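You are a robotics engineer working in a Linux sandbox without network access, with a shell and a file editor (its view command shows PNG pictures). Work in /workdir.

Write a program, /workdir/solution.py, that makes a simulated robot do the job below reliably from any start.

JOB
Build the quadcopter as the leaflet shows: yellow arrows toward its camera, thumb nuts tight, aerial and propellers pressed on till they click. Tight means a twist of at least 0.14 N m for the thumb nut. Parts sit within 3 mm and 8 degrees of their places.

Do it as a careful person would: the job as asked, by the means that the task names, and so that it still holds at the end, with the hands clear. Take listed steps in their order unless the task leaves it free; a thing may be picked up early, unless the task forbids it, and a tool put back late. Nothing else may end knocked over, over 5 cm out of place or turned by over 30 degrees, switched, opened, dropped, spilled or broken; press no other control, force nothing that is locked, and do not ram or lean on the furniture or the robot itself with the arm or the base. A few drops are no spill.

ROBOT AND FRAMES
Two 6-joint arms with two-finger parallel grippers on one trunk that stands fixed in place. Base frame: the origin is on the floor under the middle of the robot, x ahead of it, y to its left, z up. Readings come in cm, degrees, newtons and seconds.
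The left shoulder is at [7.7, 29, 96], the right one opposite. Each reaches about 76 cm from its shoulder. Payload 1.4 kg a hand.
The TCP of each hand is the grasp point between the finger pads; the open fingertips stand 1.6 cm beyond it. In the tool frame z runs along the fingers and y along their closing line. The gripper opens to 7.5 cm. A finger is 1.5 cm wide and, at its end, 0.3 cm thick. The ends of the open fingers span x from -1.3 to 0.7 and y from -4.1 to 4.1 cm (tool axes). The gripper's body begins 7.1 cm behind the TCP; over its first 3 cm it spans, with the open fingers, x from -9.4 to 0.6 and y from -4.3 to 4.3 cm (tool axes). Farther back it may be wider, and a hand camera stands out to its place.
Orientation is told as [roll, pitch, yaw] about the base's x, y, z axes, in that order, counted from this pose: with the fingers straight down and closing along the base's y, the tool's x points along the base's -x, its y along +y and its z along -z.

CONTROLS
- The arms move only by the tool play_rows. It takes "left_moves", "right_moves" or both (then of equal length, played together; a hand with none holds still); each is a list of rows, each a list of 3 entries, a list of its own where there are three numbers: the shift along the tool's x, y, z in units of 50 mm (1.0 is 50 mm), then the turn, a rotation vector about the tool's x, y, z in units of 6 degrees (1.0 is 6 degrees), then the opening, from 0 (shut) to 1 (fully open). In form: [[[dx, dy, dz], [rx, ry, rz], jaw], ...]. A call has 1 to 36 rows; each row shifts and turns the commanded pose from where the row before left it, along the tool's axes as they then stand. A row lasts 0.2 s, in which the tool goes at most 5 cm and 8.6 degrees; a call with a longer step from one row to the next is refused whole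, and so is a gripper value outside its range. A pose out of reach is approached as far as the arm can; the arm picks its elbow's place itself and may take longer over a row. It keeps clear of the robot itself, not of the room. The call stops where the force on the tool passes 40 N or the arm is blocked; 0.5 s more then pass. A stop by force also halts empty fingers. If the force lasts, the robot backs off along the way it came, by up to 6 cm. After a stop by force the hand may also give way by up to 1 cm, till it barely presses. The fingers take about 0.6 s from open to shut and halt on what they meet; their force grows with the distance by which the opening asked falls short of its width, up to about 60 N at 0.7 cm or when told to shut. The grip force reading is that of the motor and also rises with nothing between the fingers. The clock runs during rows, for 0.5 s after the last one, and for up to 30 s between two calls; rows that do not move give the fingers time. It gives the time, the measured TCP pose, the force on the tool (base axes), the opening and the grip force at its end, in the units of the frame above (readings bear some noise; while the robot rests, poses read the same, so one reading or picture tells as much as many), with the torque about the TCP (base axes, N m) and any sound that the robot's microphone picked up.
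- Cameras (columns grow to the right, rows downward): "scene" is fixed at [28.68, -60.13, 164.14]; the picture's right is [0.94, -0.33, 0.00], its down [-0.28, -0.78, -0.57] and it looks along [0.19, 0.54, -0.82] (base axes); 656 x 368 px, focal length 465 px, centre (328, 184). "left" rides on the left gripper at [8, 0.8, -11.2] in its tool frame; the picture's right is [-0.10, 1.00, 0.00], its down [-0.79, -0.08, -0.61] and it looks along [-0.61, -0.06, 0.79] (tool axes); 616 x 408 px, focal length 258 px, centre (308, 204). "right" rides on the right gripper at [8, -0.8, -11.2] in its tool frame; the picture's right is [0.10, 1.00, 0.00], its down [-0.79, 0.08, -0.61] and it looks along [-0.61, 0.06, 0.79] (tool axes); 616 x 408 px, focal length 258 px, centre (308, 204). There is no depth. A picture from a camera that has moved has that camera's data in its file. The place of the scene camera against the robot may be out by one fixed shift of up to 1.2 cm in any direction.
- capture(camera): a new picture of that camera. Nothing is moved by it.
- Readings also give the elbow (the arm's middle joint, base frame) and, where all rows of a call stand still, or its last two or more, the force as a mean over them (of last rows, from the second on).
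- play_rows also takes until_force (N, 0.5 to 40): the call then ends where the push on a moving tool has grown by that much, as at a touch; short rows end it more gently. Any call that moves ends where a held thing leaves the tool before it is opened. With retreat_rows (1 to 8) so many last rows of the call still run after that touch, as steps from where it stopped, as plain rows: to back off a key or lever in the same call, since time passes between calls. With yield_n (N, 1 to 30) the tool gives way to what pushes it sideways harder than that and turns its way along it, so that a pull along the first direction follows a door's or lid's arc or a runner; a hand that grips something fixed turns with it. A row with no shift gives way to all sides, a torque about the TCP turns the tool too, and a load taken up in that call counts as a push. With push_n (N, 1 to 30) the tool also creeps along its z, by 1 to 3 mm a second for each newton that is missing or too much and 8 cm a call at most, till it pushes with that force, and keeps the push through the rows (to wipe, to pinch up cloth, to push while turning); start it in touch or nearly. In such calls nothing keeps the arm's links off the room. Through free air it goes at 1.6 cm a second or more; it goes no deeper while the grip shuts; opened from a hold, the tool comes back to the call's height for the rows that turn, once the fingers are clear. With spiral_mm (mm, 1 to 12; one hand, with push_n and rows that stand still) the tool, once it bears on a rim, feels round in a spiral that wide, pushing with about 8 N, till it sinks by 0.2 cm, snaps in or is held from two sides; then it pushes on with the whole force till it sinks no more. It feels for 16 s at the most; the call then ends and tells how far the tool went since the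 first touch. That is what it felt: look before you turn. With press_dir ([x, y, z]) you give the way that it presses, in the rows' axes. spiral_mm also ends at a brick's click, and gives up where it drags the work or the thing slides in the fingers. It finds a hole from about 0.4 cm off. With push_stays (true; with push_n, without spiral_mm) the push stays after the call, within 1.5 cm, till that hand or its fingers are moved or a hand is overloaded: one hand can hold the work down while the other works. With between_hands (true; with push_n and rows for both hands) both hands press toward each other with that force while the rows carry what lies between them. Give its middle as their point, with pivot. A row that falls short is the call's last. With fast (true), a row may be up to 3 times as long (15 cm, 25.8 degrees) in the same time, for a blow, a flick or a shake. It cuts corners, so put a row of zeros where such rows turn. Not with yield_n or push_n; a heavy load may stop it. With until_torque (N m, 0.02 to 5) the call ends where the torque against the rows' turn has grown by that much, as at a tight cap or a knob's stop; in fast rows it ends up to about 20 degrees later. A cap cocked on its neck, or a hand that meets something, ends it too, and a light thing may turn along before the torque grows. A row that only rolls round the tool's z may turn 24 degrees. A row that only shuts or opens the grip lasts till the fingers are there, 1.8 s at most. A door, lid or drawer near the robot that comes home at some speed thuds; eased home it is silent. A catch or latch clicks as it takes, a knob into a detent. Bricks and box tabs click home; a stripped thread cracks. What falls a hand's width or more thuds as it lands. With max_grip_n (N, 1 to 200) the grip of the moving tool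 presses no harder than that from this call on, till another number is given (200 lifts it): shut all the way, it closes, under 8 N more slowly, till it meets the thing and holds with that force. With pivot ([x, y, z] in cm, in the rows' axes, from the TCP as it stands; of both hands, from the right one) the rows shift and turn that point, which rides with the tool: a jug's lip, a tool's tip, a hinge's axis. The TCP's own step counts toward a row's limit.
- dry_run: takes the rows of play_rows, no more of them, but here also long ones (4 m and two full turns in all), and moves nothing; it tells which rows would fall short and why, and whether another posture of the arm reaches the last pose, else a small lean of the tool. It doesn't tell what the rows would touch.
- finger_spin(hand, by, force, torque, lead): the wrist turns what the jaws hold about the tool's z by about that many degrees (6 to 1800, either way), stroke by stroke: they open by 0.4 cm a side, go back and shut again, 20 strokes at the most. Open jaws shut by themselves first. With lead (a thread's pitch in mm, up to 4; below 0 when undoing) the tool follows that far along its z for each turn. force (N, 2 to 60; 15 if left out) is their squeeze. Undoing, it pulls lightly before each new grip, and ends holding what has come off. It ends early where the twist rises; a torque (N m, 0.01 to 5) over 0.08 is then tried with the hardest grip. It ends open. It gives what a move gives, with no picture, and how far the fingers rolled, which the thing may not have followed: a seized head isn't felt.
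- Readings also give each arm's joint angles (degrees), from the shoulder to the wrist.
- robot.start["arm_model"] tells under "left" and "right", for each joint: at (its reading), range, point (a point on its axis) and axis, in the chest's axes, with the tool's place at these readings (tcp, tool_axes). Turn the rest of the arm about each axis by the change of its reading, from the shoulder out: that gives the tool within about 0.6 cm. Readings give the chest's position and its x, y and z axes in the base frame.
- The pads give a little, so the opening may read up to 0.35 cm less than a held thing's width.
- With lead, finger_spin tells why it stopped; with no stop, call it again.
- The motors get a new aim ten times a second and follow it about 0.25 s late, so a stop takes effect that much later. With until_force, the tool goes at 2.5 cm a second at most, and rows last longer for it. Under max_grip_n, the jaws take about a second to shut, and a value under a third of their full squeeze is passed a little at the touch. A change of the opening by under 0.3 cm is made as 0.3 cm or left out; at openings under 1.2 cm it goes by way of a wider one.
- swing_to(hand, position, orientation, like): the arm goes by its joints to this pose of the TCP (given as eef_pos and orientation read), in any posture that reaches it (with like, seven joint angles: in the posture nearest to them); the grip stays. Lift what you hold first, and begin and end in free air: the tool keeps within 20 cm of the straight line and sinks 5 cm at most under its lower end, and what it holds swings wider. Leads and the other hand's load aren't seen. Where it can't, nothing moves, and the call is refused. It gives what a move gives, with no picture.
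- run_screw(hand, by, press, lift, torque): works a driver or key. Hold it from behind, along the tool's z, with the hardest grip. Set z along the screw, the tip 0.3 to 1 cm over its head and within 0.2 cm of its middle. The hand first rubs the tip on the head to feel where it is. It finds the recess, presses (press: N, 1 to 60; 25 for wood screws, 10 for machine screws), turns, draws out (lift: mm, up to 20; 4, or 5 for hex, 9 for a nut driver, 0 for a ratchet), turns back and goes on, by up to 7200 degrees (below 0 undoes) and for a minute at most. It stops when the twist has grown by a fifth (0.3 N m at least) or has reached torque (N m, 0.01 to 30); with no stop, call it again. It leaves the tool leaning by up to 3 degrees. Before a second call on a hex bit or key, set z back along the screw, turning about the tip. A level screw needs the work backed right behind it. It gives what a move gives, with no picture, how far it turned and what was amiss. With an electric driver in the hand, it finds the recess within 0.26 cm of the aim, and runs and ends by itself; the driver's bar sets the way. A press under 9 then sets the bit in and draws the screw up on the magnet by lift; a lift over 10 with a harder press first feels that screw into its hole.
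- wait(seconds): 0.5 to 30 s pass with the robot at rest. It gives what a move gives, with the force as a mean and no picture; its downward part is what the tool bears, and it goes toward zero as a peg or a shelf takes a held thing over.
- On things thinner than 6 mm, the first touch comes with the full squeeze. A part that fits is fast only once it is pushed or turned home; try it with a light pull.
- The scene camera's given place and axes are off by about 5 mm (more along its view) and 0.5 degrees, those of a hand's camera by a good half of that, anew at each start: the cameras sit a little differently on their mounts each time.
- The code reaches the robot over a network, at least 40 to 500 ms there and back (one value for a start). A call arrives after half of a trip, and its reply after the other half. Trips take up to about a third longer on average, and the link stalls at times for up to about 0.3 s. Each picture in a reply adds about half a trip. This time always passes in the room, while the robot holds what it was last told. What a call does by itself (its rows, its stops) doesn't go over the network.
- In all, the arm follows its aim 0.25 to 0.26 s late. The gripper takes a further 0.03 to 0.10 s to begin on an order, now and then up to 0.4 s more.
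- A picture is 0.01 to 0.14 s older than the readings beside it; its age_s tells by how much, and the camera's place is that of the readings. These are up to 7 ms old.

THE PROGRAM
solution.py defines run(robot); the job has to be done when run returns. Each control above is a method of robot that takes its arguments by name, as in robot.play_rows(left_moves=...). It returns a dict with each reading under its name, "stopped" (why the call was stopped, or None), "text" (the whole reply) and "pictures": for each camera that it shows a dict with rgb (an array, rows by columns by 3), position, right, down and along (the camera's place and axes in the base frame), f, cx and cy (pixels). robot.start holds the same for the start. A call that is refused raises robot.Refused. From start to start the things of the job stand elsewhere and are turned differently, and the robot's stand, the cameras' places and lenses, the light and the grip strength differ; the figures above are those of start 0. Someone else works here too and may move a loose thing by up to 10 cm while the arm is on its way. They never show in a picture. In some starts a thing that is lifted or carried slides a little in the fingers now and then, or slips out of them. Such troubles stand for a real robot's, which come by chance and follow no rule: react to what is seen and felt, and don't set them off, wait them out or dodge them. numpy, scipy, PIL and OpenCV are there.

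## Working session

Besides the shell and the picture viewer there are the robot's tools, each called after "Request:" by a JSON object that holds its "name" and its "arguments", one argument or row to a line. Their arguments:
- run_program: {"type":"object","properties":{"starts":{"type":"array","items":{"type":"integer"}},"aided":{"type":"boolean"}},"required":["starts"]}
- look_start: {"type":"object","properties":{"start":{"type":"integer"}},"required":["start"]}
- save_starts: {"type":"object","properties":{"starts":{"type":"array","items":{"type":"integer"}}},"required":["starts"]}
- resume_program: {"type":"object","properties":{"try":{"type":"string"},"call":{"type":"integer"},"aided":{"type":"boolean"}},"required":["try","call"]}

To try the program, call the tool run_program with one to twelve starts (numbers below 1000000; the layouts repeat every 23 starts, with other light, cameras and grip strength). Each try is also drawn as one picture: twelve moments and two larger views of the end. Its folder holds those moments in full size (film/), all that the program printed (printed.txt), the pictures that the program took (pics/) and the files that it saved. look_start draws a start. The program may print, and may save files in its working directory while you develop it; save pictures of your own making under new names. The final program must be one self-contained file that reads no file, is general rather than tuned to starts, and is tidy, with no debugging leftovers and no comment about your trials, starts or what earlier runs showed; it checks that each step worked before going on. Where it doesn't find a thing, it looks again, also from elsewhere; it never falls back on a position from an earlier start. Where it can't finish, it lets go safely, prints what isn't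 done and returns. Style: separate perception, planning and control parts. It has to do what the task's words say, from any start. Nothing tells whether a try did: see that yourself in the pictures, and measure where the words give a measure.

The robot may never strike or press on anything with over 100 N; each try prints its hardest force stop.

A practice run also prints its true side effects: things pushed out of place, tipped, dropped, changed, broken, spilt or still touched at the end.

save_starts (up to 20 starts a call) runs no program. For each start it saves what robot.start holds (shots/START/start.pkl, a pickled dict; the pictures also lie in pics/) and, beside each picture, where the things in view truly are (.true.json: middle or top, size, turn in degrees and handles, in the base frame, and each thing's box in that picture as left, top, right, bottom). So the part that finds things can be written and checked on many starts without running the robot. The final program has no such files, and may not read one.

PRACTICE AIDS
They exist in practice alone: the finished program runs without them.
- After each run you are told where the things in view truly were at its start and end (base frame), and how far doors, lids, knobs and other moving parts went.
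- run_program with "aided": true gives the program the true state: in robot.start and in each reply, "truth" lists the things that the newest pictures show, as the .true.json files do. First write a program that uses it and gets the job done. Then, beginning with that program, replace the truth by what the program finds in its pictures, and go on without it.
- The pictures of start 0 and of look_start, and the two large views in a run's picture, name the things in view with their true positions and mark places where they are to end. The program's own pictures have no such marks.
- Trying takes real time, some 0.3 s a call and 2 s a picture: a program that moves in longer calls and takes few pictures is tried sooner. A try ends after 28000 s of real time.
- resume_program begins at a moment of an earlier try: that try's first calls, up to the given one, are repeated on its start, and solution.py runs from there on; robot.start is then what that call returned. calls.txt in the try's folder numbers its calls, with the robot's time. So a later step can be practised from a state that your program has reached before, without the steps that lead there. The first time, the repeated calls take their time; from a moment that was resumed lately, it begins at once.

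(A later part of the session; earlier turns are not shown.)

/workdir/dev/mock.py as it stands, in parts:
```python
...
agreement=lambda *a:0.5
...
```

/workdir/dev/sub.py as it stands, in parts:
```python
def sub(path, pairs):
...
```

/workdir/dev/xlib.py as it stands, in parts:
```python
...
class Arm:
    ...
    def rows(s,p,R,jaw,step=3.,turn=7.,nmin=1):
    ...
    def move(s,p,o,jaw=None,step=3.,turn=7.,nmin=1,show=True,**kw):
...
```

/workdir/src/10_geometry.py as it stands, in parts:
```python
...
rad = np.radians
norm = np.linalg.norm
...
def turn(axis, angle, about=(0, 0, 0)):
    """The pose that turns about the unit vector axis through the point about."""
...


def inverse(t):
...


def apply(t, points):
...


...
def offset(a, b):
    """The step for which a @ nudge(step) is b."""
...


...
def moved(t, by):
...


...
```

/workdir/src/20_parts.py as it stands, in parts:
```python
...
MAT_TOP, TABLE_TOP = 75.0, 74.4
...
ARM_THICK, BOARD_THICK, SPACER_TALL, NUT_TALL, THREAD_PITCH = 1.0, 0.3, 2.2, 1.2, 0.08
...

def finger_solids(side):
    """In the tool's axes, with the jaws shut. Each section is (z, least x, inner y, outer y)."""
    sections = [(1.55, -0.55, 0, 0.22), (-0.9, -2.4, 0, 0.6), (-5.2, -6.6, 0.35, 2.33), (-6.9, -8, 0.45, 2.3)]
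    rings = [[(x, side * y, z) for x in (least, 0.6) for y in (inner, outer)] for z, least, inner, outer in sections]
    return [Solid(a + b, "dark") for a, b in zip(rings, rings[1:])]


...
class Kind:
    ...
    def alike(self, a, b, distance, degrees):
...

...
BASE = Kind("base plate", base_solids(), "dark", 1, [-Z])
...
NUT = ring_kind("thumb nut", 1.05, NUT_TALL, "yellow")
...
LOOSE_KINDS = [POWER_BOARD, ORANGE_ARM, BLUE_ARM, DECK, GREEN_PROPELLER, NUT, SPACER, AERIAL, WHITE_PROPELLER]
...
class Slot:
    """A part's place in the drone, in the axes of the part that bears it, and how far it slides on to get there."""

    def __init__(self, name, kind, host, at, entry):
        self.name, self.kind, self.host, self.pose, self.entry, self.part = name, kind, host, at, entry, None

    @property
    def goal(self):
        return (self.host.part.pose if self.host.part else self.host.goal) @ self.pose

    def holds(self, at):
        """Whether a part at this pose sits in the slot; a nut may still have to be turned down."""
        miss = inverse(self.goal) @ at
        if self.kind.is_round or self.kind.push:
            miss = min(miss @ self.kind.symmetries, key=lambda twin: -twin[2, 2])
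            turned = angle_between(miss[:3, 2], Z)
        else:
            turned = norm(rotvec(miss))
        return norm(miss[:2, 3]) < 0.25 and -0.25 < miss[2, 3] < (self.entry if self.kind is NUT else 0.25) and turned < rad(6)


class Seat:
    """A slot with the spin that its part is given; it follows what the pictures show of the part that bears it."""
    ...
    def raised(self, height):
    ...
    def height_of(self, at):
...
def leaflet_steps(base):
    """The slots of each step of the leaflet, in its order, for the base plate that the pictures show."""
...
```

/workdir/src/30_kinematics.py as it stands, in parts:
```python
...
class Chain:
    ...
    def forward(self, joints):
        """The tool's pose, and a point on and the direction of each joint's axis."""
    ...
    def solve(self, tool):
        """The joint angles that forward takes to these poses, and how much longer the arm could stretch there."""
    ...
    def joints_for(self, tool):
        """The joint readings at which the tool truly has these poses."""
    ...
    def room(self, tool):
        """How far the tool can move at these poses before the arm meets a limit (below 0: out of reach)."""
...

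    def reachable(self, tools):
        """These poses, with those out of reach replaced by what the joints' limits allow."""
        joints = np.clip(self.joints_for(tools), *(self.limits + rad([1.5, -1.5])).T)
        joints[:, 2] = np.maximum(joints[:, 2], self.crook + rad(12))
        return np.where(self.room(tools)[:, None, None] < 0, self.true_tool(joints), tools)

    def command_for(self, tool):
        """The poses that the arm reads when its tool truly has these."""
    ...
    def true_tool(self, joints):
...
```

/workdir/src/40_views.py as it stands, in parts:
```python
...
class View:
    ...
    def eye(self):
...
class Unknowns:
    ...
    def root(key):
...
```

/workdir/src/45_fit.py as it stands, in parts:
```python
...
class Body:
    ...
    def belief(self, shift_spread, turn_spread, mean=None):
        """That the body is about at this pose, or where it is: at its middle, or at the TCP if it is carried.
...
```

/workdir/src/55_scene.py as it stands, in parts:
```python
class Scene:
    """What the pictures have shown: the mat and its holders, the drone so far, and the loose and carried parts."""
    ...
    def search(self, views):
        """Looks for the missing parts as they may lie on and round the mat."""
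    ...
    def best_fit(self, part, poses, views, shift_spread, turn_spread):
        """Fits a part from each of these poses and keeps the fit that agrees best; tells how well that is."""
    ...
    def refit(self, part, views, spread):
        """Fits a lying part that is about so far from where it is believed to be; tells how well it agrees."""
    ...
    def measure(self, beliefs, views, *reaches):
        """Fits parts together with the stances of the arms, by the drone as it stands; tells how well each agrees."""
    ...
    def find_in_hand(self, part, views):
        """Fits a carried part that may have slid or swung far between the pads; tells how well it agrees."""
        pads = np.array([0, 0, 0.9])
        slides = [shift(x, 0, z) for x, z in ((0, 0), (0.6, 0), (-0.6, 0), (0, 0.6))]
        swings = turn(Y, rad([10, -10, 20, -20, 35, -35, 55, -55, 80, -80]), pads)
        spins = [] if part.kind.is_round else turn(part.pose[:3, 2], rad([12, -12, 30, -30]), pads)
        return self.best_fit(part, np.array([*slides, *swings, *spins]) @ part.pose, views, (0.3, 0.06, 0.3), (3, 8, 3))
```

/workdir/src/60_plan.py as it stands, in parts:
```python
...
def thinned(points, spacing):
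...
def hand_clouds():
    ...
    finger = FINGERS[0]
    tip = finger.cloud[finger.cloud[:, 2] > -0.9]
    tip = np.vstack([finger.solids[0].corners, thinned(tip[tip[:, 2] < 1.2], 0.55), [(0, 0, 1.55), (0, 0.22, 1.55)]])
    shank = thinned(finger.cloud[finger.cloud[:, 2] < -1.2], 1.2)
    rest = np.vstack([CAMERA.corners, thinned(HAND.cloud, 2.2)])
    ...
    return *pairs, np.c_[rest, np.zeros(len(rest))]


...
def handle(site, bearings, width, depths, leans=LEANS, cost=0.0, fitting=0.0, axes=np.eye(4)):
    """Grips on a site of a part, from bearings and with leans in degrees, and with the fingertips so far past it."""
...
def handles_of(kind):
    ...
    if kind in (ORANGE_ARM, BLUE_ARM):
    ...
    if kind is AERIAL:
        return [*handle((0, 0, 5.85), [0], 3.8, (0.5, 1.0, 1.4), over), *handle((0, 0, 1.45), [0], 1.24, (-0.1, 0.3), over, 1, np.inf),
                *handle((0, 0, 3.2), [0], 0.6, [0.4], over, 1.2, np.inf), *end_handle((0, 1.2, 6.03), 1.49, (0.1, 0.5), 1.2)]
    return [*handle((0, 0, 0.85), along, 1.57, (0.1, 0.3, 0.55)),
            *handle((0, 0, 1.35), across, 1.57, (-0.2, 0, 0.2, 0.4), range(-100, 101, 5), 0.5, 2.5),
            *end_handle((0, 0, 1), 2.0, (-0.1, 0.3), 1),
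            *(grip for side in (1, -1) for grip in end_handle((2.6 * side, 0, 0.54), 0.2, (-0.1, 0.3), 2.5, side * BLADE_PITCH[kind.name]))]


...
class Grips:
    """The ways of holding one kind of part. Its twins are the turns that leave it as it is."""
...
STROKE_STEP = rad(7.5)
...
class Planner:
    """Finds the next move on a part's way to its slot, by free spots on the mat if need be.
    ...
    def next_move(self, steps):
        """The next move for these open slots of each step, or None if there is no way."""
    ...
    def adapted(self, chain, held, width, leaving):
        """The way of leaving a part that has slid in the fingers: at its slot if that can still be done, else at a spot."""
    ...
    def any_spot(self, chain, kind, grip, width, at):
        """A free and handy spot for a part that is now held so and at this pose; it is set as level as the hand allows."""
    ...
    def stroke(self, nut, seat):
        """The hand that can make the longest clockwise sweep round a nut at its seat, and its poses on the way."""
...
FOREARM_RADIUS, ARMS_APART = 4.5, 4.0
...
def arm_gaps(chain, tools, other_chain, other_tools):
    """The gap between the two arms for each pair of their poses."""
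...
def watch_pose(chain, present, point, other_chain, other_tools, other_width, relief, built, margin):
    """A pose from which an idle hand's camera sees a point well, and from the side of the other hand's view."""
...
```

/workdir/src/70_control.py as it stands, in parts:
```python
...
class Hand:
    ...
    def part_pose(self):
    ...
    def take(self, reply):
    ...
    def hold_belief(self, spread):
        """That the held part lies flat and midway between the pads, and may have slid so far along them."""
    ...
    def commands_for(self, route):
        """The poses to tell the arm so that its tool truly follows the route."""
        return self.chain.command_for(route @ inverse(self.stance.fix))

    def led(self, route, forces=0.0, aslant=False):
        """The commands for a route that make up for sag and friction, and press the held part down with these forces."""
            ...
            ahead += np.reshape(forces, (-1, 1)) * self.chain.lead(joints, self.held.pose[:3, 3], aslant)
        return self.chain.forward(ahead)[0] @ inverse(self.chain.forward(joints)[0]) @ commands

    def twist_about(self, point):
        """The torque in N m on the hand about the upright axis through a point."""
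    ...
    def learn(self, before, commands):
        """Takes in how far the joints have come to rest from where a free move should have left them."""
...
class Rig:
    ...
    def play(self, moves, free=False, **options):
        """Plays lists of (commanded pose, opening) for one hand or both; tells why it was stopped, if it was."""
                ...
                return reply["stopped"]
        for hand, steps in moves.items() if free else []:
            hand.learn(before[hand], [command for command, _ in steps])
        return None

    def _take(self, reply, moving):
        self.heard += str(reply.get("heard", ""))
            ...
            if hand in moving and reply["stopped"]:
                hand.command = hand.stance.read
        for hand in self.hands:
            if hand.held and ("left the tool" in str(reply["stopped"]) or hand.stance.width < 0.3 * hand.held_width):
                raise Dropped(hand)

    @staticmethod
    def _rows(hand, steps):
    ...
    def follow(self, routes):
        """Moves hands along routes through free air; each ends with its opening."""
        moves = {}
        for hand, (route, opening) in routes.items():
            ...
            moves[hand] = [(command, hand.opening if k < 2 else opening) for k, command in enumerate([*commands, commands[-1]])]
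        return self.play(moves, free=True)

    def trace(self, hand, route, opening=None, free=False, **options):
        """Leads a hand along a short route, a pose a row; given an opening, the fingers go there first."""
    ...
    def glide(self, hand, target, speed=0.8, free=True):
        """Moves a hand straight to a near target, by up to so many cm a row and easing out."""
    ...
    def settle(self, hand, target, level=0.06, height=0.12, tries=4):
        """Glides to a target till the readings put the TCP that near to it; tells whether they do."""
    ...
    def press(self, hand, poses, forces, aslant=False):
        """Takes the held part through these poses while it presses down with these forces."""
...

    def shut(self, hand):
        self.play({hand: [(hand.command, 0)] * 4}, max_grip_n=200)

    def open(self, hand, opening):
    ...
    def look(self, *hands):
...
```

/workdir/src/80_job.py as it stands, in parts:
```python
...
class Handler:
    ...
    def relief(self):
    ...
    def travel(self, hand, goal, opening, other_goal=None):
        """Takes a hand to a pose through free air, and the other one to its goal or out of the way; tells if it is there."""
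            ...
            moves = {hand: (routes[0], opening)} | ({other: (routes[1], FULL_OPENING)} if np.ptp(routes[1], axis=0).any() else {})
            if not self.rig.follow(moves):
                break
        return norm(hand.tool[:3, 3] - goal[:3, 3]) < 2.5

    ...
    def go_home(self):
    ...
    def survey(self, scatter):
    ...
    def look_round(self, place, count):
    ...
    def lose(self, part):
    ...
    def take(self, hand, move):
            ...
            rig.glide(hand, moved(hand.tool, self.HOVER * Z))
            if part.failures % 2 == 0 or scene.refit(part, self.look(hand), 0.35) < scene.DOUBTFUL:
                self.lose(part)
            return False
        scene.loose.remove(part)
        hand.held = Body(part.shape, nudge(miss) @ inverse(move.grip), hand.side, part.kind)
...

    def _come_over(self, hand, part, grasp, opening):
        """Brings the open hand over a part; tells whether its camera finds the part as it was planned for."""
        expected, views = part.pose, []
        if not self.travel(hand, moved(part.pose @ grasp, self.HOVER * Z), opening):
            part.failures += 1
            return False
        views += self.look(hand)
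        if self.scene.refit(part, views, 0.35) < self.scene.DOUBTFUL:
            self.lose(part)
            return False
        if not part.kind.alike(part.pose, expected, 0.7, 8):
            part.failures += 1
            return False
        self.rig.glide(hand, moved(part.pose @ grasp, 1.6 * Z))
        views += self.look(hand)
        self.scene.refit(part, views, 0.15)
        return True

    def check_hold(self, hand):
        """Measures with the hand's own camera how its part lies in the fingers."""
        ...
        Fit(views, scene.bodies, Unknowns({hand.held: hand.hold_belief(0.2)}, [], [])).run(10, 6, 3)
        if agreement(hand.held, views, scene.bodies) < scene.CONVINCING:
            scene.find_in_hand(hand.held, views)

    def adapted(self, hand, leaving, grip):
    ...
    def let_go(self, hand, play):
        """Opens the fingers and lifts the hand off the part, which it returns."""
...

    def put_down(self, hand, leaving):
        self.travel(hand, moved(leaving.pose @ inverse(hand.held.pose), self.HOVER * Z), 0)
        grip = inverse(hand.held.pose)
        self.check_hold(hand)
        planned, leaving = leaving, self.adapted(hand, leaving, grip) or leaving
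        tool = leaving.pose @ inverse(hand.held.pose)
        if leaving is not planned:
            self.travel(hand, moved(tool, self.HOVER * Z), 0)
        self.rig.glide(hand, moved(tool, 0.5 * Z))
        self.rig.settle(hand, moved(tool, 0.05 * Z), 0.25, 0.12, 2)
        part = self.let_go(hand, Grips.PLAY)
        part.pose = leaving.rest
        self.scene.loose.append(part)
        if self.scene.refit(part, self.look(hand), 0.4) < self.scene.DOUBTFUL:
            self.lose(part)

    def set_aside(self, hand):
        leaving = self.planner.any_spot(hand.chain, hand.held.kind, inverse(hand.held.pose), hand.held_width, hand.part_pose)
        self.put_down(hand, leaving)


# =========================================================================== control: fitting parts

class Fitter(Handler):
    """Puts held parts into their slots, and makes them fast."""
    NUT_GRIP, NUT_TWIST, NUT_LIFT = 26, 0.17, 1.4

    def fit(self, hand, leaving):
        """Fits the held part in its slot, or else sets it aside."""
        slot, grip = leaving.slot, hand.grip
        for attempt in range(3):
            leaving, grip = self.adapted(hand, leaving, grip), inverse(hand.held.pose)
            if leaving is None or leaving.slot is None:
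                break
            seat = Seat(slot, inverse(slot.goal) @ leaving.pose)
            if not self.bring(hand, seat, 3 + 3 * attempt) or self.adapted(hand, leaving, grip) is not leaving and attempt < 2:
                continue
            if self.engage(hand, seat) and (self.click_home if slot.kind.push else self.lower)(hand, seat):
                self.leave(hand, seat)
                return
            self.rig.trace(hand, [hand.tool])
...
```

```bash
cd /workdir && sed -n 1,58p src/40_views.py; grep -n "def agreement" -A32 src/50_find.py; grep -n "def views_of" -A14 src/50_find.py; grep -n "^def find(" -A45 src/50_find.py
```

```text
# ============================================================================ perception: pictures

@functools.cache
def material_table():
    """How likely each material is, for every colour in steps of 1/36 of the mat's."""
    red, green, blue = (np.indices((64, 64, 64), np.float32).reshape(3, -1) + 0.5) / 36
    lightness = (red + green + blue) / 3
    tint = ((2 * red - green - blue) / 6 ** 0.5 + 1j * (green - blue) / 2 ** 0.5) / (lightness + 0.15)
    noise, table = 0.02 + 0.012 / (lightness + 0.1), []
    for hue, spread, saturations, lightnesses in COLOURS.values():
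        turned = tint * np.exp(-1j * rad(hue))
        nearest = np.clip(turned.real, *saturations)
        misfit = (((turned.real - nearest) / (noise + 0.2 * saturations[0])) ** 2
                  + (turned.imag / (noise + rad(spread) * nearest)) ** 2
                  + ((lightness - np.clip(lightness, *lightnesses)) / 0.06) ** 2)
        table.append((1 + misfit / 4) ** -2)
    table = np.array(table + [0 * lightness], np.float32)
    return (table / (table.sum(0) + 0.05)).T.copy()


def shares(colours, materials):
    """How likely it is that colours, relative to the mat's, are of these materials."""
    steps = np.minimum(colours * 36, 63).astype(np.int32)
    return material_table()[steps[..., 0] * 4096 + steps[..., 1] * 64 + steps[..., 2], materials]


class View:
    """A picture from a hand's camera, with the stances of both arms when it was taken."""

    def __init__(self, picture, side, stances):
        self.rgb, self.side, self.stances, self.stance = picture["rgb"], side, stances, stances[side]
        self.focal, self.centre = picture["f"], np.array([picture["cx"], picture["cy"]]) - 0.5
        self.size = np.array(self.rgb.shape[1::-1])
        self.mat_colour = np.array([160, 172, 188], np.float32)

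    @property
    def eye(self):
        return self.stance.lens[:3, 3]

    def refresh(self):
        for stance in self.stances.values():
            stance.refresh()

    def project(self, points):
        """The pixels of points and their distances along the view."""
        local = (points - self.eye) @ self.stance.lens[:3, :3]
        return self.centre + self.focal * local[..., :2] / np.maximum(local[..., 2:], 0.5), local[..., 2]

    def rays(self, pixels):
        flat = (np.asarray(pixels, float) - self.centre) / self.focal
        return unit(np.concatenate([flat, np.ones_like(flat[..., :1])], -1) @ self.stance.lens[:3, :3].T)

    def on_level(self, pixels, height):
        rays = self.rays(pixels)
        return self.eye + rays * ((height - self.eye[2]) / np.minimum(rays[..., 2], -1e-3))[..., None]

218:def agreement(body, views, bodies):
219-    """How well the colours and the edges in the views bear the body out, from 0 to 1."""
220-    colours, materials, edges = [], [], []
221-    for view in views:
222-        stage = Stage(view, bodies)
223-        pixels, own, _ = shown_skin(stage, body)
224-        outline = Outline(stage, body, 2)
225-        if len(pixels) and len(outline.rows):
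226-            colours.append(shares(view.colours(pixels[None])[0], own))
227-            materials.append(own)
228-            edges.append(outline.misses(0.8)[2][outline.clear])
229-    if not colours:
230-        return 0.0
231-    colours, materials, edges = map(np.concatenate, (colours, materials, edges))
232-    known = materials != MIXED
233-    if not known.any() or not len(edges):
234-        return 0.0
235-    return float(np.average(colours[known], weights=np.bincount(materials)[materials[known]] ** -0.4) * edges.mean())
236-
237-
238-def clash(a, b):
239-    """Whether two bodies claim the same space. A part may rest on a holder, or be put over its pin."""
240-    if norm(a.middle - b.middle) > a.shape.radius + b.shape.radius:
241-        return False
242-    depths = [one.shape.depth(apply(inverse(one.pose) @ other.pose, other.shape.cloud)) for one, other in ((b, a), (a, b))]
243-    return max(np.mean(d > -0.1) for d in (depths if b.kind else depths[:1])) > 0.2
244-
245-
246-def find(kind, wanted, evidence, views, bodies, lifts=(-0.5, 0, 0.4, 0.8), tilts=(np.eye(4),)):
247-    """Up to so many parts of a kind that the views show besides the known bodies."""
248-    tried, found = [], []
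249-    for at in evidence.suggest(kind, 16 + 4 * wanted, bodies[0], lifts, tilts):
250-        body = Body(kind.shape, at, kind=kind)
207:def views_of(body, views, bodies, count, least=0.0):
208-    """The views that show the body best; the merit of one is the share that it shows, over the distance."""
209-    merits = []
210-    for view in views:
211-        middle = apply(body.seen_at(view), body.shape.middle)
212-        pixel, depth = view.project(middle)
213-        near = depth > 3 and view.covers(pixel, -view.focal * body.shape.radius / depth)
214-        merits.append(shown_skin(Stage(view, bodies), body, 30)[2] / norm(middle - view.eye) if near else 0)
215-    return [views[k] for k in np.argsort(merits)[::-1][:count] if merits[k] > max(0.25 * max(merits), least)]
216-
217-
218-def agreement(body, views, bodies):
219-    """How well the colours and the edges in the views bear the body out, from 0 to 1."""
220-    colours, materials, edges = [], [], []
221-    for view in views:
246:def find(kind, wanted, evidence, views, bodies, lifts=(-0.5, 0, 0.4, 0.8), tilts=(np.eye(4),)):
247-    """Up to so many parts of a kind that the views show besides the known bodies."""
248-    tried, found = [], []
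249-    for at in evidence.suggest(kind, 16 + 4 * wanted, bodies[0], lifts, tilts):
250-        body = Body(kind.shape, at, kind=kind)
251-        sure = [other for score, other in found if score > 0.28]
252-        if len(sure) == wanted:
253-            break
254-        if any(clash(body, other) for other in sure):
255-            continue
256-        best = views_of(body, views, bodies + [body], 6)
257-        Fit(best, bodies + [body], Unknowns({body: body.belief(0.5, 10)}, [], [])).run(round(5 + kind.shape.radius), 8, 5, 3)
258-        if apply(body.pose, kind.shape.corners)[:, 2].min() > TABLE_TOP - 0.4:
259-            tried.append((agreement(body, best, bodies + [body]), body))
260-        found = []
261-        for score, body in sorted(tried, key=lambda item: -item[0]):
262-            if score > 0.15 and not any(clash(body, other) for other in bodies[1:] + [other for _, other in found]):
263-                found.append((score, body))
264-    return [body for _, body in found[:wanted]]
265-
266-
267-def find_mat(views):
268-    """The mat, as the oblong of its size that holds the most of the colour at the middle of the table."""
269-    middle = grid(np.arange(42, 70.0), np.arange(-30, 31.0), [MAT_TOP]).reshape(-1, 3)
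270-    evidence = Evidence([view for view in views if take_mat_colour(view, middle)], (26, -66, MAT_TOP), (88, 66, MAT_TOP))
271-    field, found = evidence.shares[MAT, :, :, 0] + 2 * evidence.shares[WOOD, :, :, 0], []
272-    for bearing in rad(np.arange(-20, 21, 1.0)):
273-        corners = apply(turn(Z, bearing), MAT_SHAPE.corners)[:, 1::-1] / Evidence.CELL + 120
274-        oblong = cv2.fillConvexPoly(np.zeros((241, 241), np.float32), cv2.convexHull(np.round(corners).astype(np.int32)), 1)
275-        held = cv2.filter2D(field - 0.3, -1, oblong / oblong.sum(), borderType=cv2.BORDER_CONSTANT)
276-        found.append((held.max(), bearing, evidence.cells.reshape(-1, 3)[held.argmax()]))
277-    _, bearing, centre = max(found, key=lambda item: item[0])
278-    return Body(MAT_SHAPE, moved(turn(Z, bearing), centre))
```

```bash
cd /workdir && rm -f dev/trace_new.py && cat dev/sub.py && python3 - <<'E'
exec(open('/workdir/dev/sub.py').read())
sub('src/60_plan.py',[
('''    tip = finger.cloud[finger.cloud[:, 2] > -0.9]
    tip = np.vstack([finger.solids[0].corners, thinned(tip[tip[:, 2] < 1.2], 0.55), [(0, 0, 1.55), (0, 0.22, 1.55)]])
''','''    end, root = (np.array([(x, y, z) for x in (least, 0.6) for y in (inner, outer)]) for z, least, inner, outer in FINGER_SECTIONS[:2])
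    faces = np.linspace((end[:2] + end[2:]) / 2, (root[:2] + root[2:]) / 2, 4)[1:]
    tip = np.vstack([rows.reshape(-1, 3) for rows in (np.linspace(end, root, 10), np.linspace(end[:2], end[2:], 5)[1:-1], faces)])
'''),
('''        return [*handle((0, 0, 5.85), [0], 3.8, (0.5, 1.0, 1.4), over), *handle((0, 0, 1.45), [0], 1.24, (-0.1, 0.3), over, 1, np.inf),
''','''        pin_in_sight, pin_hidden = [lean for lean in over if lean >= 15], [lean for lean in over if lean < 15]
        return [*(grip for leans, fitting in ((pin_in_sight, 0), (pin_hidden, np.inf))
                  for grip in handle((0, 0, 5.85), [0], 3.8, (0.5, 1.0, 1.4), leans, 0, fitting)),
                *handle((0, 0, 1.45), [0], 1.24, (-0.1, 0.3), over, 1, np.inf),
'''),
('''            *handle((0, 0, 1.35), across, 1.57, (-0.2, 0, 0.2, 0.4), range(-100, 101, 5), 0.5, 2.5),
''','''            *(grip for z, cost in ((1.35, 0.5), (1.55, 0.7), (1.75, 1.1))
              for grip in handle((0, 0, z), across, 1.57, (0, 0.4), [*range(-100, 30, 10), *range(30, 101, 5)], cost, 2.5)),
'''),
])
sub('src/20_parts.py',[
('''def finger_solids(side):
    """In the tool's axes, with the jaws shut. Each section is (z, least x, inner y, outer y)."""
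    sections = [(1.55, -0.55, 0, 0.22), (-0.9, -2.4, 0, 0.6), (-5.2, -6.6, 0.35, 2.33), (-6.9, -8, 0.45, 2.3)]
    rings = [[(x, side * y, z) for x in (least, 0.6) for y in (inner, outer)] for z, least, inner, outer in sections]
''','''# Cuts through a finger in the tool's axes, with the jaws shut: z, least x, inner y, outer y.
FINGER_SECTIONS = [(1.55, -0.55, 0, 0.22), (-0.9, -2.4, 0, 0.6), (-5.2, -6.6, 0.35, 2.33), (-6.9, -8, 0.45, 2.3)]


def finger_solids(side):
    rings = [[(x, side * y, z) for x in (least, 0.6) for y in (inner, outer)] for z, least, inner, outer in FINGER_SECTIONS]
'''),
('''    """A part's place in the drone, in the axes of the part that bears it, and how far it slides on to get there."""

    def __init__(self, name, kind, host, at, entry):
        self.name, self.kind, self.host, self.pose, self.entry, self.part = name, kind, host, at, entry, None
''','''    """A part's place in the drone, in the axes of the part that bears it, and how far it slides on to get there.

    It is fast once its part has clicked home or has been turned tight.
    """

    def __init__(self, name, kind, host, at, entry):
        self.name, self.kind, self.host, self.pose, self.entry = name, kind, host, at, entry
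        self.part, self.fast, self.tightenings = None, False, 0

    @property
    def done(self):
        return self.part is not None and (self.fast or self.kind is not NUT)
'''),
])
sub('src/55_scene.py',[
('''        """Fits a carried part that may have slid or swung far between the pads; tells how well it agrees."""
        pads = np.array([0, 0, 0.9])
''','''        """Tries whether a carried part has slid or swung far between the pads; tells if the views clearly show that."""
        before, to_beat, pads = part.pose, max(agreement(part, views, self.bodies), self.DOUBTFUL) + 0.07, np.array([0, 0, 0.9])
'''),
('''        return self.best_fit(part, np.array([*slides, *swings, *spins]) @ part.pose, views, (0.3, 0.06, 0.3), (3, 8, 3))
''','''        if self.best_fit(part, np.array([*slides, *swings, *spins]) @ before, views, (0.3, 0.06, 0.3), (3, 8, 3)) < to_beat:
            part.pose = before
        return part.pose is not before
'''),
])
sub('src/30_kinematics.py',[
('''    def reachable(self, tools):
        """These poses, with those out of reach replaced by what the joints' limits allow."""
        joints = np.clip(self.joints_for(tools), *(self.limits + rad([1.5, -1.5])).T)
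        joints[:, 2] = np.maximum(joints[:, 2], self.crook + rad(12))
        return np.where(self.room(tools)[:, None, None] < 0, self.true_tool(joints), tools)
''','''    def within_limits(self, joints, margin, least_bend):
        joints = np.clip(joints, self.limits[:, 0] + margin, self.limits[:, 1] - margin)
        joints[..., 2] = np.maximum(joints[..., 2], self.crook + least_bend)
        return joints

    def reachable(self, tools):
        """These poses, with those out of reach replaced by what the joints' limits allow."""
        nearest = self.true_tool(self.within_limits(self.joints_for(tools), rad(1), rad(12)))
        return np.where(self.room(tools)[:, None, None] < 0, nearest, tools)
'''),
])
sub('src/70_control.py',[
('''        return self.chain.command_for(route @ inverse(self.stance.fix))
''','''        return self.chain.command_for(self.chain.reachable(route @ inverse(self.stance.fix)))
'''),
('''        return self.chain.forward(ahead)[0] @ inverse(self.chain.forward(joints)[0]) @ commands
''','''        return self._turned(commands, joints, self.chain.within_limits(ahead, rad(0.4), rad(7)))

    def _turned(self, poses, joints, other_joints):
        return self.chain.forward(other_joints)[0] @ inverse(self.chain.forward(joints)[0]) @ poses

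    def resume(self):
        """Takes the command to be the one under which the arm would rest where it is."""
        joints = self.chain.solve(self.stance.read)[0]
        self.command = self._turned(self.stance.read, joints, joints + self.sag)

    def strays(self):
        """Whether the tool rests farther from its command than sag and friction account for."""
        miss = offset(self.command, self.stance.read)
        return norm(miss[:3]) > 2 or norm(miss[3:]) > rad(3)
'''),
('''        for hand, steps in moves.items() if free else []:
            hand.learn(before[hand], [command for command, _ in steps])
        return None
''','''        for hand, steps in moves.items() if free else []:
            if not hand.strays():
                hand.learn(before[hand], [command for command, _ in steps])
        return None
'''),
('''                hand.command = hand.stance.read
        for hand in self.hands:
            if hand.held and ("left the tool" in str(reply["stopped"]) or hand.stance.width < 0.3 * hand.held_width):
''','''                hand.command = hand.stance.read
            elif f"{hand.side} hand out of reach" in reply["text"]:
                hand.resume()
        for hand in self.hands:
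            if hand.held and ("left the tool" in str(reply["stopped"]) or hand.stance.width < 0.4 * hand.held_width - 0.1):
'''),
('''        """Moves hands along routes through free air; each ends with its opening."""
''','''        """Moves hands along routes through free air, each to end with its opening; tells whether all went well."""
'''),
('''        return self.play(moves, free=True)

''','''        if self.play(moves, free=True):
            return False
        astray, (left, right) = [hand for hand in moves if hand.strays()], self.hands
        if arm_gaps(left.chain, left.tool[None], right.chain, right.tool[None]).min() > 2 * ARMS_APART:
            for hand in astray:
                hand.resume()
        return not astray

'''),
('''    def shut(self, hand):
''','''    def stroke(self, hand, tools, opening, grip):
        """Takes the open hand back through these poses, and then forth with the fingers shut to this grip in N, or open."""
        back, forth = np.split(hand.led(np.concatenate([tools[-2::-1], tools[1:], tools[-1:], tools[-1:]])), [len(tools) - 1])
        steps = [(command, opening) for command in [hand.command, *back, back[-1]]]
        steps += [(command, 0 if grip else opening) for command in [back[-1], *forth]]
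        return self.play({hand: steps}, max_grip_n=grip or 200)

    def shut(self, hand):
'''),
])
sub('src/80_job.py',[
('''            if not self.rig.follow(moves):
                break
''','''            if self.rig.follow(moves):
                break
'''),
('''        expected, views = part.pose, []
        if not self.travel(hand, moved(part.pose @ grasp, self.HOVER * Z), opening):
            part.failures += 1
            return False
        views += self.look(hand)
        if self.scene.refit(part, views, 0.35) < self.scene.DOUBTFUL:
            self.lose(part)
            return False
        if not part.kind.alike(part.pose, expected, 0.7, 8):
            part.failures += 1
            return False
        self.rig.glide(hand, moved(part.pose @ grasp, 1.6 * Z))
        views += self.look(hand)
        self.scene.refit(part, views, 0.15)
        return True
''','''        expected, scene = part.pose, self.scene
        if not self.travel(hand, moved(part.pose @ grasp, self.HOVER * Z), opening):
            part.failures += 1
            return False
        first = self.look(hand)
        score = scene.refit(part, first, 0.35)
        if score < scene.DOUBTFUL:
            self.lose(part)
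            return False
        if not part.kind.alike(part.pose, expected, 0.7, 8):
            part.failures += 1
            return False
        self.rig.glide(hand, moved(part.pose @ grasp, 1.6 * Z))
        second = self.look(hand)
        scene.best_fit(part, [part.pose], first + second, (0.15, 0.15, 0.1), (3, 3, 6 / part.shape.radius))
        if agreement(part, second, scene.bodies) < score / 2:
            self.rig.glide(hand, moved(hand.tool, self.HOVER * Z))
            self.look_again(hand, part)
            return False
        return True

    def look_again(self, hand, part):
        """Fits a lying part anew with the camera of the hand that is over it, and searches if that doesn't show it."""
        if self.scene.refit(part, self.look(hand), 0.4) < self.scene.DOUBTFUL:
            self.lose(part)
'''),
('''            if part.failures % 2 == 0 or scene.refit(part, self.look(hand), 0.35) < scene.DOUBTFUL:
                self.lose(part)
            return False
''','''            if part.failures % 2:
                self.look_again(hand, part)
            else:
                self.lose(part)
            return False
'''),
('''        if agreement(hand.held, views, scene.bodies) < scene.CONVINCING:
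            scene.find_in_hand(hand.held, views)
''','''        if agreement(hand.held, views, scene.bodies) < scene.CONVINCING and scene.find_in_hand(hand.held, views):
            hand.grip = inverse(hand.held.pose)
'''),
])
s=open('src/80_job.py').read()
i=s.index('    def put_down(self, hand, leaving):')
s=s[:i]+'''    def put_down(self, hand, leaving):
        """Puts the held part down at a spot, if the hand gets there."""
        grip = inverse(hand.held.pose)
        if not self.travel(hand, moved(leaving.pose @ grip, self.HOVER * Z), 0):
            return
        self.check_hold(hand)
        planned, leaving = leaving, self.adapted(hand, leaving, grip) or leaving
        tool = leaving.pose @ inverse(hand.held.pose)
        if leaving is not planned and not self.travel(hand, moved(tool, self.HOVER * Z), 0):
            return
        self.rig.glide(hand, moved(tool, 0.5 * Z))
        self.rig.settle(hand, moved(tool, 0.05 * Z), 0.25, 0.12, 2)
        part = self.let_go(hand, Grips.PLAY)
        part.pose = leaving.rest
        self.scene.loose.append(part)
        self.look_again(hand, part)

    def set_aside(self, hand):
        """Puts the held part on the mat: at a free spot, or else straight down where the hand is."""
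        for _ in range(3):
            leaving = hand.held and self.planner.any_spot(hand.chain, hand.held.kind, inverse(hand.held.pose), hand.held_width, hand.part_pose)
            if leaving:
                self.put_down(hand, leaving)
        if hand.held:
            height = max(apply(hand.part_pose, hand.held.shape.corners)[:, 2].min() - MAT_TOP, 0.5)
            self.rig.trace(hand, moved(hand.tool, -np.arange(0, height, 0.4)[:, None] * Z), until_force=10)
            self.search(self.let_go(hand, Grips.PLAY).middle)


# =========================================================================== control: fitting parts

class Fitter(Handler):
    """Puts held parts into their slots, and makes them fast."""
    NUT_GRIP, NUT_TWIST = 26, 0.16

    def fit(self, hand, leaving, grip):
        """Fits the held part in its slot, where it was to be left with this grip; tells whether that went at the first go."""
        slot, tries = leaving.slot, 0
        for margin in (3, 6, 9, 6):
            leaving, grip = self.adapted(hand, leaving, grip), inverse(hand.held.pose)
            if not (leaving and leaving.slot) or tries == 2:
                break
            seat = Seat(slot, inverse(slot.goal) @ leaving.pose)
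            if not self.bring(hand, seat, margin) or self.adapted(hand, leaving, grip) is not leaving:
                continue
            tries += 1
            if self.engage(hand, seat) and (self.click_home if slot.kind.push else self.lower)(hand, seat):
                self.leave(hand, seat)
                return tries == 1
            self.rig.trace(hand, [hand.tool])
            self.rig.glide(hand, seat.raised(slot.entry + 1.5) @ inverse(hand.held.pose), free=False)
        return False

    def watched(self, hand, tools, opening, point, margin):
        """Takes a hand to the first of these poses, and the other one to where its camera looks on."""
        other = self.rig.other(hand)
        watch = watch_pose(other.chain, other.tool, point, hand.chain, tools, hand.stance.width, self.relief(), self.scene.built, margin)
        return self.travel(hand, tools[0], opening, watch)

    def align(self, hand, seat, spread):
        """Measures with both cameras how the held part lies in the hand and stands to the part that is to bear it."""
        views, scene, host = self.look(*self.rig.hands), self.scene, seat.slot.host.part
        hosts = {} if host.kind is BASE else {host: host.belief(0.03, 0.5)}
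        score = scene.measure({hand.held: hand.hold_belief(spread)} | hosts, views, round(3 + 30 * spread), 5, 3)[0]
        if score < scene.CONVINCING and scene.find_in_hand(hand.held, views):
            hand.grip = inverse(hand.held.pose)
            score = scene.measure({hand.held: hand.hold_belief(spread)} | hosts, views, 5, 3)[0]
        return score > scene.DOUBTFUL / 2

    def bring(self, hand, seat, margin):
        """Takes the held part to just over its slot; tells whether both cameras then show it there."""
        entry = seat.slot.entry
        tools = moved(seat.pose @ inverse(hand.held.pose), np.array([entry + 2.2, 0, entry + 5])[:, None] * Z)
        if not self.watched(hand, tools, 0, apply(seat.pose, entry * Z), margin):
            return False
        self.rig.glide(hand, moved(tools[1], (entry + 1.2) * Z))
        return self.align(hand, seat, 0.25)

    def engage(self, hand, seat):
        """Sets the held part on its post or into its socket; tells whether it has gone in."""
        rig, entry = self.rig, seat.slot.entry
        for attempt in range(3):
            rig.glide(hand, seat.raised(entry + 0.4) @ inverse(hand.held.pose))
            self.align(hand, seat, 0.1)
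            if hand.chain.room(seat.raised(np.array([0, entry])) @ inverse(hand.held.pose)).min() < 0:
                return False
            for aside in [0] + [0.15 * np.exp(1j * (attempt + 2.1 * k)) for k in range(3 * bool(attempt))]:
                mouth = moved(seat.raised(entry), [aside.real, aside.imag, 0])
                rig.settle(hand, moved(mouth, 0.25 * Z) @ inverse(hand.held.pose), 0.07, 0.15, 2)
                rig.press(hand, moved(mouth, np.array([0.1, 0, 0, 0, 0])[:, None] * Z), [0, 0, 1, 2, 3])
                if self.screw_on(hand, seat) if seat.slot.kind is NUT else seat.height_of(hand.part_pose) < entry - min(0.35, entry / 3):
                    return True
                rig.press(hand, moved(mouth, np.array([0, 0.2, 0.3])[:, None] * Z), 0)
        return False

    def holds_fast(self, hand):
        """Whether the held part stays where it is under a light pull."""
        before = hand.part_pose
        self.rig.press(hand, moved(before, np.array([0, 0.4, 0.8, 1.2, 1.2])[:, None] * Z), 0)
        fast = hand.part_pose[2, 3] - before[2, 3] < 0.7
        self.rig.press(hand, [before] * 2, 0)
        return fast

    def screw_on(self, hand, seat):
        """Gives the held nut its first turn on the post; tells whether the thread has taken it."""
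        at = seat.raised(seat.height_of(hand.part_pose))
        self.rig.press(hand, at @ turn(Z, -rad([5, 10, 15, 20, 20, 20])), [3, 3, 3, 3, 1, 0])
        return self.holds_fast(hand)

    def lower(self, hand, seat):
        """Slides the held part down to its seat, and wriggles it where it hangs; tells whether it has come there."""
        if seat.slot.kind is NUT:
            return True
        for force in (2, 3, 4, 5):
            height = seat.height_of(hand.part_pose)
            heights = np.r_[np.arange(height, 0.8, -0.5), np.arange(min(height, 0.8), 0, -0.25), 0, 0]
            self.rig.press(hand, seat.raised(heights), np.r_[np.full(len(heights) - 1, force - 2), force])
            self.align(hand, seat, 0.15)
            height = seat.height_of(hand.part_pose)
            if height < 0.2:
                return True
            phases = np.linspace(0, 4 * np.pi, 21)
            wriggle = turn(Z, rad(5) * np.sin(phases / 2)) @ turn(X, rad(2) * np.sin(phases)) @ turn(Y, rad(2) * np.sin(1.5 * phases))
            self.rig.press(hand, seat.raised(height) @ wriggle, np.minimum(np.arange(len(phases)) - 2, force))
        return False

    def click_home(self, hand, seat):
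        """Presses the held part on, harder each time, till it clicks; tells whether it is then fast."""
        slot, at = seat.slot, seat.raised(seat.height_of(hand.part_pose))
        for force in slot.kind.push * np.array([1, 1.15, 1.3, 1.4]):
            self.rig.heard = ""
            self.rig.press(hand, [at] * 12, force * np.array([0.3, 0.55, 0.75, 0.9, 1, 1, 1, 0.75, 0.5, 0.25, 0, 0]), slot.kind in PROPELLERS)
            if "snap" in self.rig.heard or "click" in self.rig.heard:
                slot.fast = True
                break
        slot.fast = self.holds_fast(hand)
        return slot.fast

    def leave(self, hand, seat):
        """Lets the part go. Unless it is fast, it counts as fitted only if the cameras then show it in its place."""
        slot, scene = seat.slot, self.scene
        slot.part = part = self.let_go(hand, Grips.LEAST_PLAY)
        scene.built.append(part)
        if slot.fast:
            part.pose = seat.pose
            return
        views = self.look(*self.rig.hands)
        if scene.measure({part: part.belief(0.2, 3)}, views, 10, 5, 3)[0] < scene.CONVINCING:
            scene.best_fit(part, [part.pose, *seat.raised(np.linspace(0, slot.entry, 6))], views, 0.2, 4)
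        self.confirm([slot], views)

    def confirm(self, slots, views):
        """Takes the parts of these slots for loose ones again if the views don't show them in their places."""
        for slot in slots:
            part = slot.part
            shown = agreement(part, views, self.scene.bodies) > self.scene.DOUBTFUL / 2
            if not (shown and slot.holds(part.pose)):
                slot.part = None
                self.scene.built.remove(part)
                self.scene.loose.append(part)
                if not shown:
                    self.lose(part)

    def tighten(self, slot):
        """Turns a nut down its post; it is fast once it resists the twist and the cameras show it on its seat."""
        nut, seat = slot.part, Seat(slot, np.eye(4))
        side, tools = self.planner.stroke(nut, seat.pose)
        hand, opening = self.rig.hand(side), 2 * nut.shape.high[0] + 2 * Grips.LEAST_PLAY
        over = moved(tools[-1], (slot.entry + 1.6) * Z)
        slot.tightenings += 1
        if not self.watched(hand, np.concatenate([[moved(over, Z)], tools[::2]]), opening, nut.middle, 4):
            return
        self.rig.glide(hand, over)
        self.scene.measure({nut: nut.belief((0.02, 0.02, 0.15), 0.5)}, self.look(*self.rig.hands), 6, 3)
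        resists = self.turn_down(hand, tools, opening, nut, max(seat.height_of(nut.pose), 0))
        self.rig.trace(hand, [hand.tool], opening)
        self.rig.glide(hand, moved(hand.tool, self.HOVER * Z))
        views = self.look(*self.rig.hands)
        self.scene.measure({nut: nut.belief((0.05, 0.05, 0.2), 1)}, views, 8, 4, 3)
        slot.fast = resists and seat.height_of(nut.pose) < 0.25
        if not slot.fast:
            self.confirm([slot], views)

    def turn_down(self, hand, tools, opening, nut, height):
        """Turns a nut that stands so high over its seat stroke by stroke; tells whether it has come to resist the twist."""
        rig, advance = self.rig, THREAD_PITCH * (len(tools) - 1) * STROKE_STEP / (2 * np.pi)
        rig.settle(hand, moved(tools[-1], (height + 1.2) * Z), 0.12, 0.3, 2)
        rig.settle(hand, moved(tools[-1], height * Z), 0.15, 0.2, 3)
        rig.stroke(hand, moved(tools, height * Z), opening, 0)
        idle, firm = hand.twist_about(nut.middle), 0
        for _ in range(math.ceil((height + 0.25) / advance)):
            if rig.stroke(hand, moved(tools, height * Z), opening, self.NUT_GRIP) or abs(hand.stance.width - 2 * nut.shape.high[0] + 0.1) > 0.3:
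                break
            nut.pose, height = moved(nut.pose, -min(advance, height) * Z), max(height - advance, 0)
            twist = hand.twist_about(nut.middle)
            firm = firm + 1 if twist - idle > self.NUT_TWIST else 0
            if firm == 3:
                return True
            if not firm:
                idle += 0.2 * (twist - idle)
        return False


# ================================================================================= control: the job

class Builder(Fitter):
    """Goes through the leaflet step by step, and looks each step over before the next."""
    MOST_ROUNDS, MOST_DEAD_ENDS, MOST_TIGHTENINGS = 110, 5, 4

    def __init__(self, robot):
        super().__init__(robot)
        self.steps, self.checked, self.dead_ends = [], 0, 0

    def begin(self):
        """Surveys the table; tells whether the base plate is found."""
        for scatter in (0, 1, 1):
            self.scene = Scene(self.survey(scatter), {hand.side: hand.chain for hand in self.rig.hands})
            if self.scene.built:
                self.planner, self.steps = Planner(self.scene), leaflet_steps(self.scene.built[0])
                if any(map(self.scene.missing, LOOSE_KINDS)):
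                    self.search()
                return True
        return False

    def build(self):
        """Works till all steps are checked or nothing more can be done, and ends with the hands empty and clear."""
        for _ in range(self.MOST_ROUNDS):
            if self.checked == len(self.steps) or self.dead_ends == self.MOST_DEAD_ENDS:
                break
            self.guarded(self.advance)
        self.guarded(self.empty_hands)
        self.go_home()

    def guarded(self, action):
        """Runs an action, and looks for the part if one slips out of the fingers on the way."""
        try:
            action()
        except Dropped as dropped:
            hand = dropped.args[0]
            place = self.let_go(hand, Grips.PLAY).middle
            self.search(place)
            self.doubt(place)

    def doubt(self, place):
        """Has the last finished step looked over again if something has gone amiss near the drone."""
        if norm((place - self.scene.built[0].middle)[:2]) < 16:
            self.checked = min(self.checked, max(sum(all(slot.done for slot in step) for step in self.steps) - 1, 0))

    def empty_hands(self):
        for hand in self.rig.hands:
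            if hand.held:
                self.set_aside(hand)

    def advance(self):
        """Does the next thing that the first unchecked step needs."""
        step = self.steps[self.checked]
        self.empty_hands()
        self.adopt(step)
        slack = [slot for slot in step if slot.part and not slot.done and slot.tightenings < self.MOST_TIGHTENINGS]
        if slack:
            self.tighten(slack[0])
        elif all(slot.part for slot in step):
            self.checked += self.inspect(step)
        elif move := self.planner.next_move(self.open_steps()):
            self.carry_out(move)
        else:
            self.dead_ends += 1
            self.search()

    def open_steps(self):
        return [slots for slots in ([slot for slot in step if not slot.part] for step in self.steps) if slots]

    def adopt(self, step):
        """Counts those parts as fitted that were taken for loose ones, but sit in their slots."""
        for slot, part in itertools.product(step, list(self.scene.loose)):
            if not slot.part and part.kind is slot.kind and (slot.fast or not slot.kind.push) and slot.holds(part.pose):
                slot.part = part
                self.scene.loose.remove(part)
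                self.scene.built.append(part)

    def inspect(self, step):
        """Looks from all round at the parts of a step that aren't fast; tells whether they sit in their slots."""
        slots = [slot for slot in step if not slot.fast]
        if slots:
            views = self.look_round(np.mean([slot.part.middle for slot in slots], 0), 2)
            self.scene.measure({slot.part: slot.part.belief(0.1, 2) for slot in slots}, views, 8, 4, 3)
            self.confirm(slots, views)
        return all(slot.part for slot in step)

    def carry_out(self, move):
        hand, slot = self.rig.hand(move.side), move.leaving.slot
        if not self.take(hand, move):
            return
        if not slot:
            self.put_down(hand, self.adapted(hand, move.leaving, move.grip) or move.leaving)
        elif not (self.fit(hand, move.leaving, move.grip) and slot.part):
            self.doubt(slot.goal[:3, 3])

    def undone(self):
        return [slot.name + (" isn't known to be tight" if slot.part else " isn't fitted") for step in self.steps for slot in step if not slot.done]


def run(robot):
    builder = Builder(robot)
    if builder.begin():
        builder.build()
        print("Not done: " + "; ".join(builder.undone()) + "." if builder.undone() else "The quadcopter is built.")
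    else:
        print("Not done: the base plate wasn't found, so nothing was built.")
'''
open('src/80_job.py','w').write(s)
E
cat build.sh; cat /tmp/m2.py; cat dev/mock.py
```

```text
def sub(path, pairs):
    path='/workdir/'+path;s=open(path).read()
    for a,b in pairs:
        assert s.count(a)==1,(path,a,s.count(a))
        s=s.replace(a,b)
    open(path,'w').write(s)
def between(path, a, b, new):
    """replaces from the start of a up to the start of b (b None: the end)"""
    path='/workdir/'+path;s=open(path).read();assert s.count(a)==1,(a,s.count(a));i=s.index(a);j=s.index(b,i) if b else len(s)
    open(path,'w').write(s[:i]+new+s[j:])
#!/bin/bash
# usage: build.sh [experiment file]  -> solution.py (with tracing if an experiment is given)
cd /workdir; mkdir -p hist
if [ -n "$1" ]; then cat src/*.py dev/rec.py dev/keys.py dev/trace.py "$@" > solution.py; else cat src/*.py > solution.py; fi
n=$(ls runs | cut -d_ -f1 | sort -n | tail -1); cp solution.py hist/$(printf %03d $((10#$n+1))).py
# runs the built solution.py against the replayed survey + kinematic mock, as a smoke test
import sys,pickle,glob,os
os.environ['OPENBLAS_NUM_THREADS']='1'
os.chdir('/tmp');exec(open('/workdir/solution.py').read());exec(open('/workdir/dev/data.py').read())
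src=open('/workdir/dev/mock.py').read();exec(src[src.index('class Mock'):src.index('def mocked')])
n=int(sys.argv[1]);m=Mock(n)
def _begin(b):
    ch,V,sc=load_scene(n)
    for h in b.rig.hands: h.chain.calibration=ch[h.side].calibration;h.stance.refresh()
    sc.chains=[h.chain for h in b.rig.hands];sc.built[0].pose=shift(*sc.built[0].pose[:3,3])@turn(Z,heading(sc.built[0].pose[:3,0]))
    b.scene=sc;b.planner=Planner(sc);b.steps=leaflet_steps(sc.built[0])
Builder.begin=_begin
exec(src[src.index('agreement=lambda'):])
run(m);print('\n'.join(l for l in LOG if len(sys.argv)>2 or 'MOVE' in l or 'Trace' in l or 'False' in l));print(m.clock,m.worst)
# a kinematic stand-in: the survey is replayed from the log, later pictures are blank
exec(open('/workdir/dev/env.py').read());exec(open('/workdir/dev/data.py').read())
for f in ('rec','keys','trace'): exec(open(f'/workdir/dev/{f}.py').read())
class Mock:
    class Refused(Exception): pass
    def __init__(s,n):
        s.start=pickle.load(open(f'/workdir/shots/{n}/start.pkl','rb'));s.ch={k:Chain(s.start,k) for k in SIDES}
        s.T={k:read_pose(s.start,k) for k in SIDES};s.w={k:7.5 for k in SIDES};s.clock=0;s.grip=1;s.worst=[]
    def play_rows(s,**kw):
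        d={'stopped':None,'text':''}
        for k in SIDES:
            rows=kw.get(k+'_moves',[])
            for r in rows:
                assert norm(r[0])<=1.0001 and norm(r[1])*6<=8.6 and 0<=r[2]<=1,r
                s.T[k]=s.T[k]@nudge(np.r_[np.array(r[0])*5,np.array(r[1])*rad(6)]);s.w[k]=r[2]*7.5 if r[2] else s.grip
                room=s.ch[k].room(s.T[k])
                if room<-0.5: s.worst.append((k,round(s.clock),round(float(room),1)))
            n=len(rows) if rows else locals().get('n',0)
            j=np.degrees(s.ch[k].joints_for(s.T[k]))
            d.update({k+'_eef_pos':s.T[k][:3,3].tolist(),k+'_orientation':Rotation.from_matrix(s.T[k][:3,:3]@FINGERS_DOWN).as_euler('xyz',degrees=True).tolist(),
                k+'_joint angles':np.insert(j,2,0).tolist(),k+'_width':s.w[k],k+'_ft_force':[0,0,0],k+'_moment':[0,0,0]})
        s.clock+=0.2*n+0.7;d['clock']=s.clock;return d
    def capture(s,camera):
        s.clock+=.25;p=dict(s.start['pictures'][camera]);p['rgb']=np.full_like(p['rgb'],150);return {'pictures':{camera:p}}
def mocked(n):
    m=Mock(n);b=_B[0]=Builder(Recorder(m));ch,V,sc=load_scene(n);sc.carried=[];sc.mat_colours={}
    for h in b.rig.hands: h.chain.calibration=ch[h.side].calibration;h.stance.refresh()
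    sc.chains=[h.chain for h in b.rig.hands]
    sc.built[0].pose=shift(*sc.built[0].pose[:3,3])@turn(Z,heading(sc.built[0].pose[:3,0]))
    b.scene=sc;b.planner=Planner(sc);b.steps=leaflet_steps(sc.built[0])
    return m,b
agreement=lambda *a:0.5
_take=Handler.take
def _mock_take(s,h,mv):
    s.rig.robot._r.grip=mv.width-.1;return _take(s,h,mv)
Builder.take=_mock_take
```

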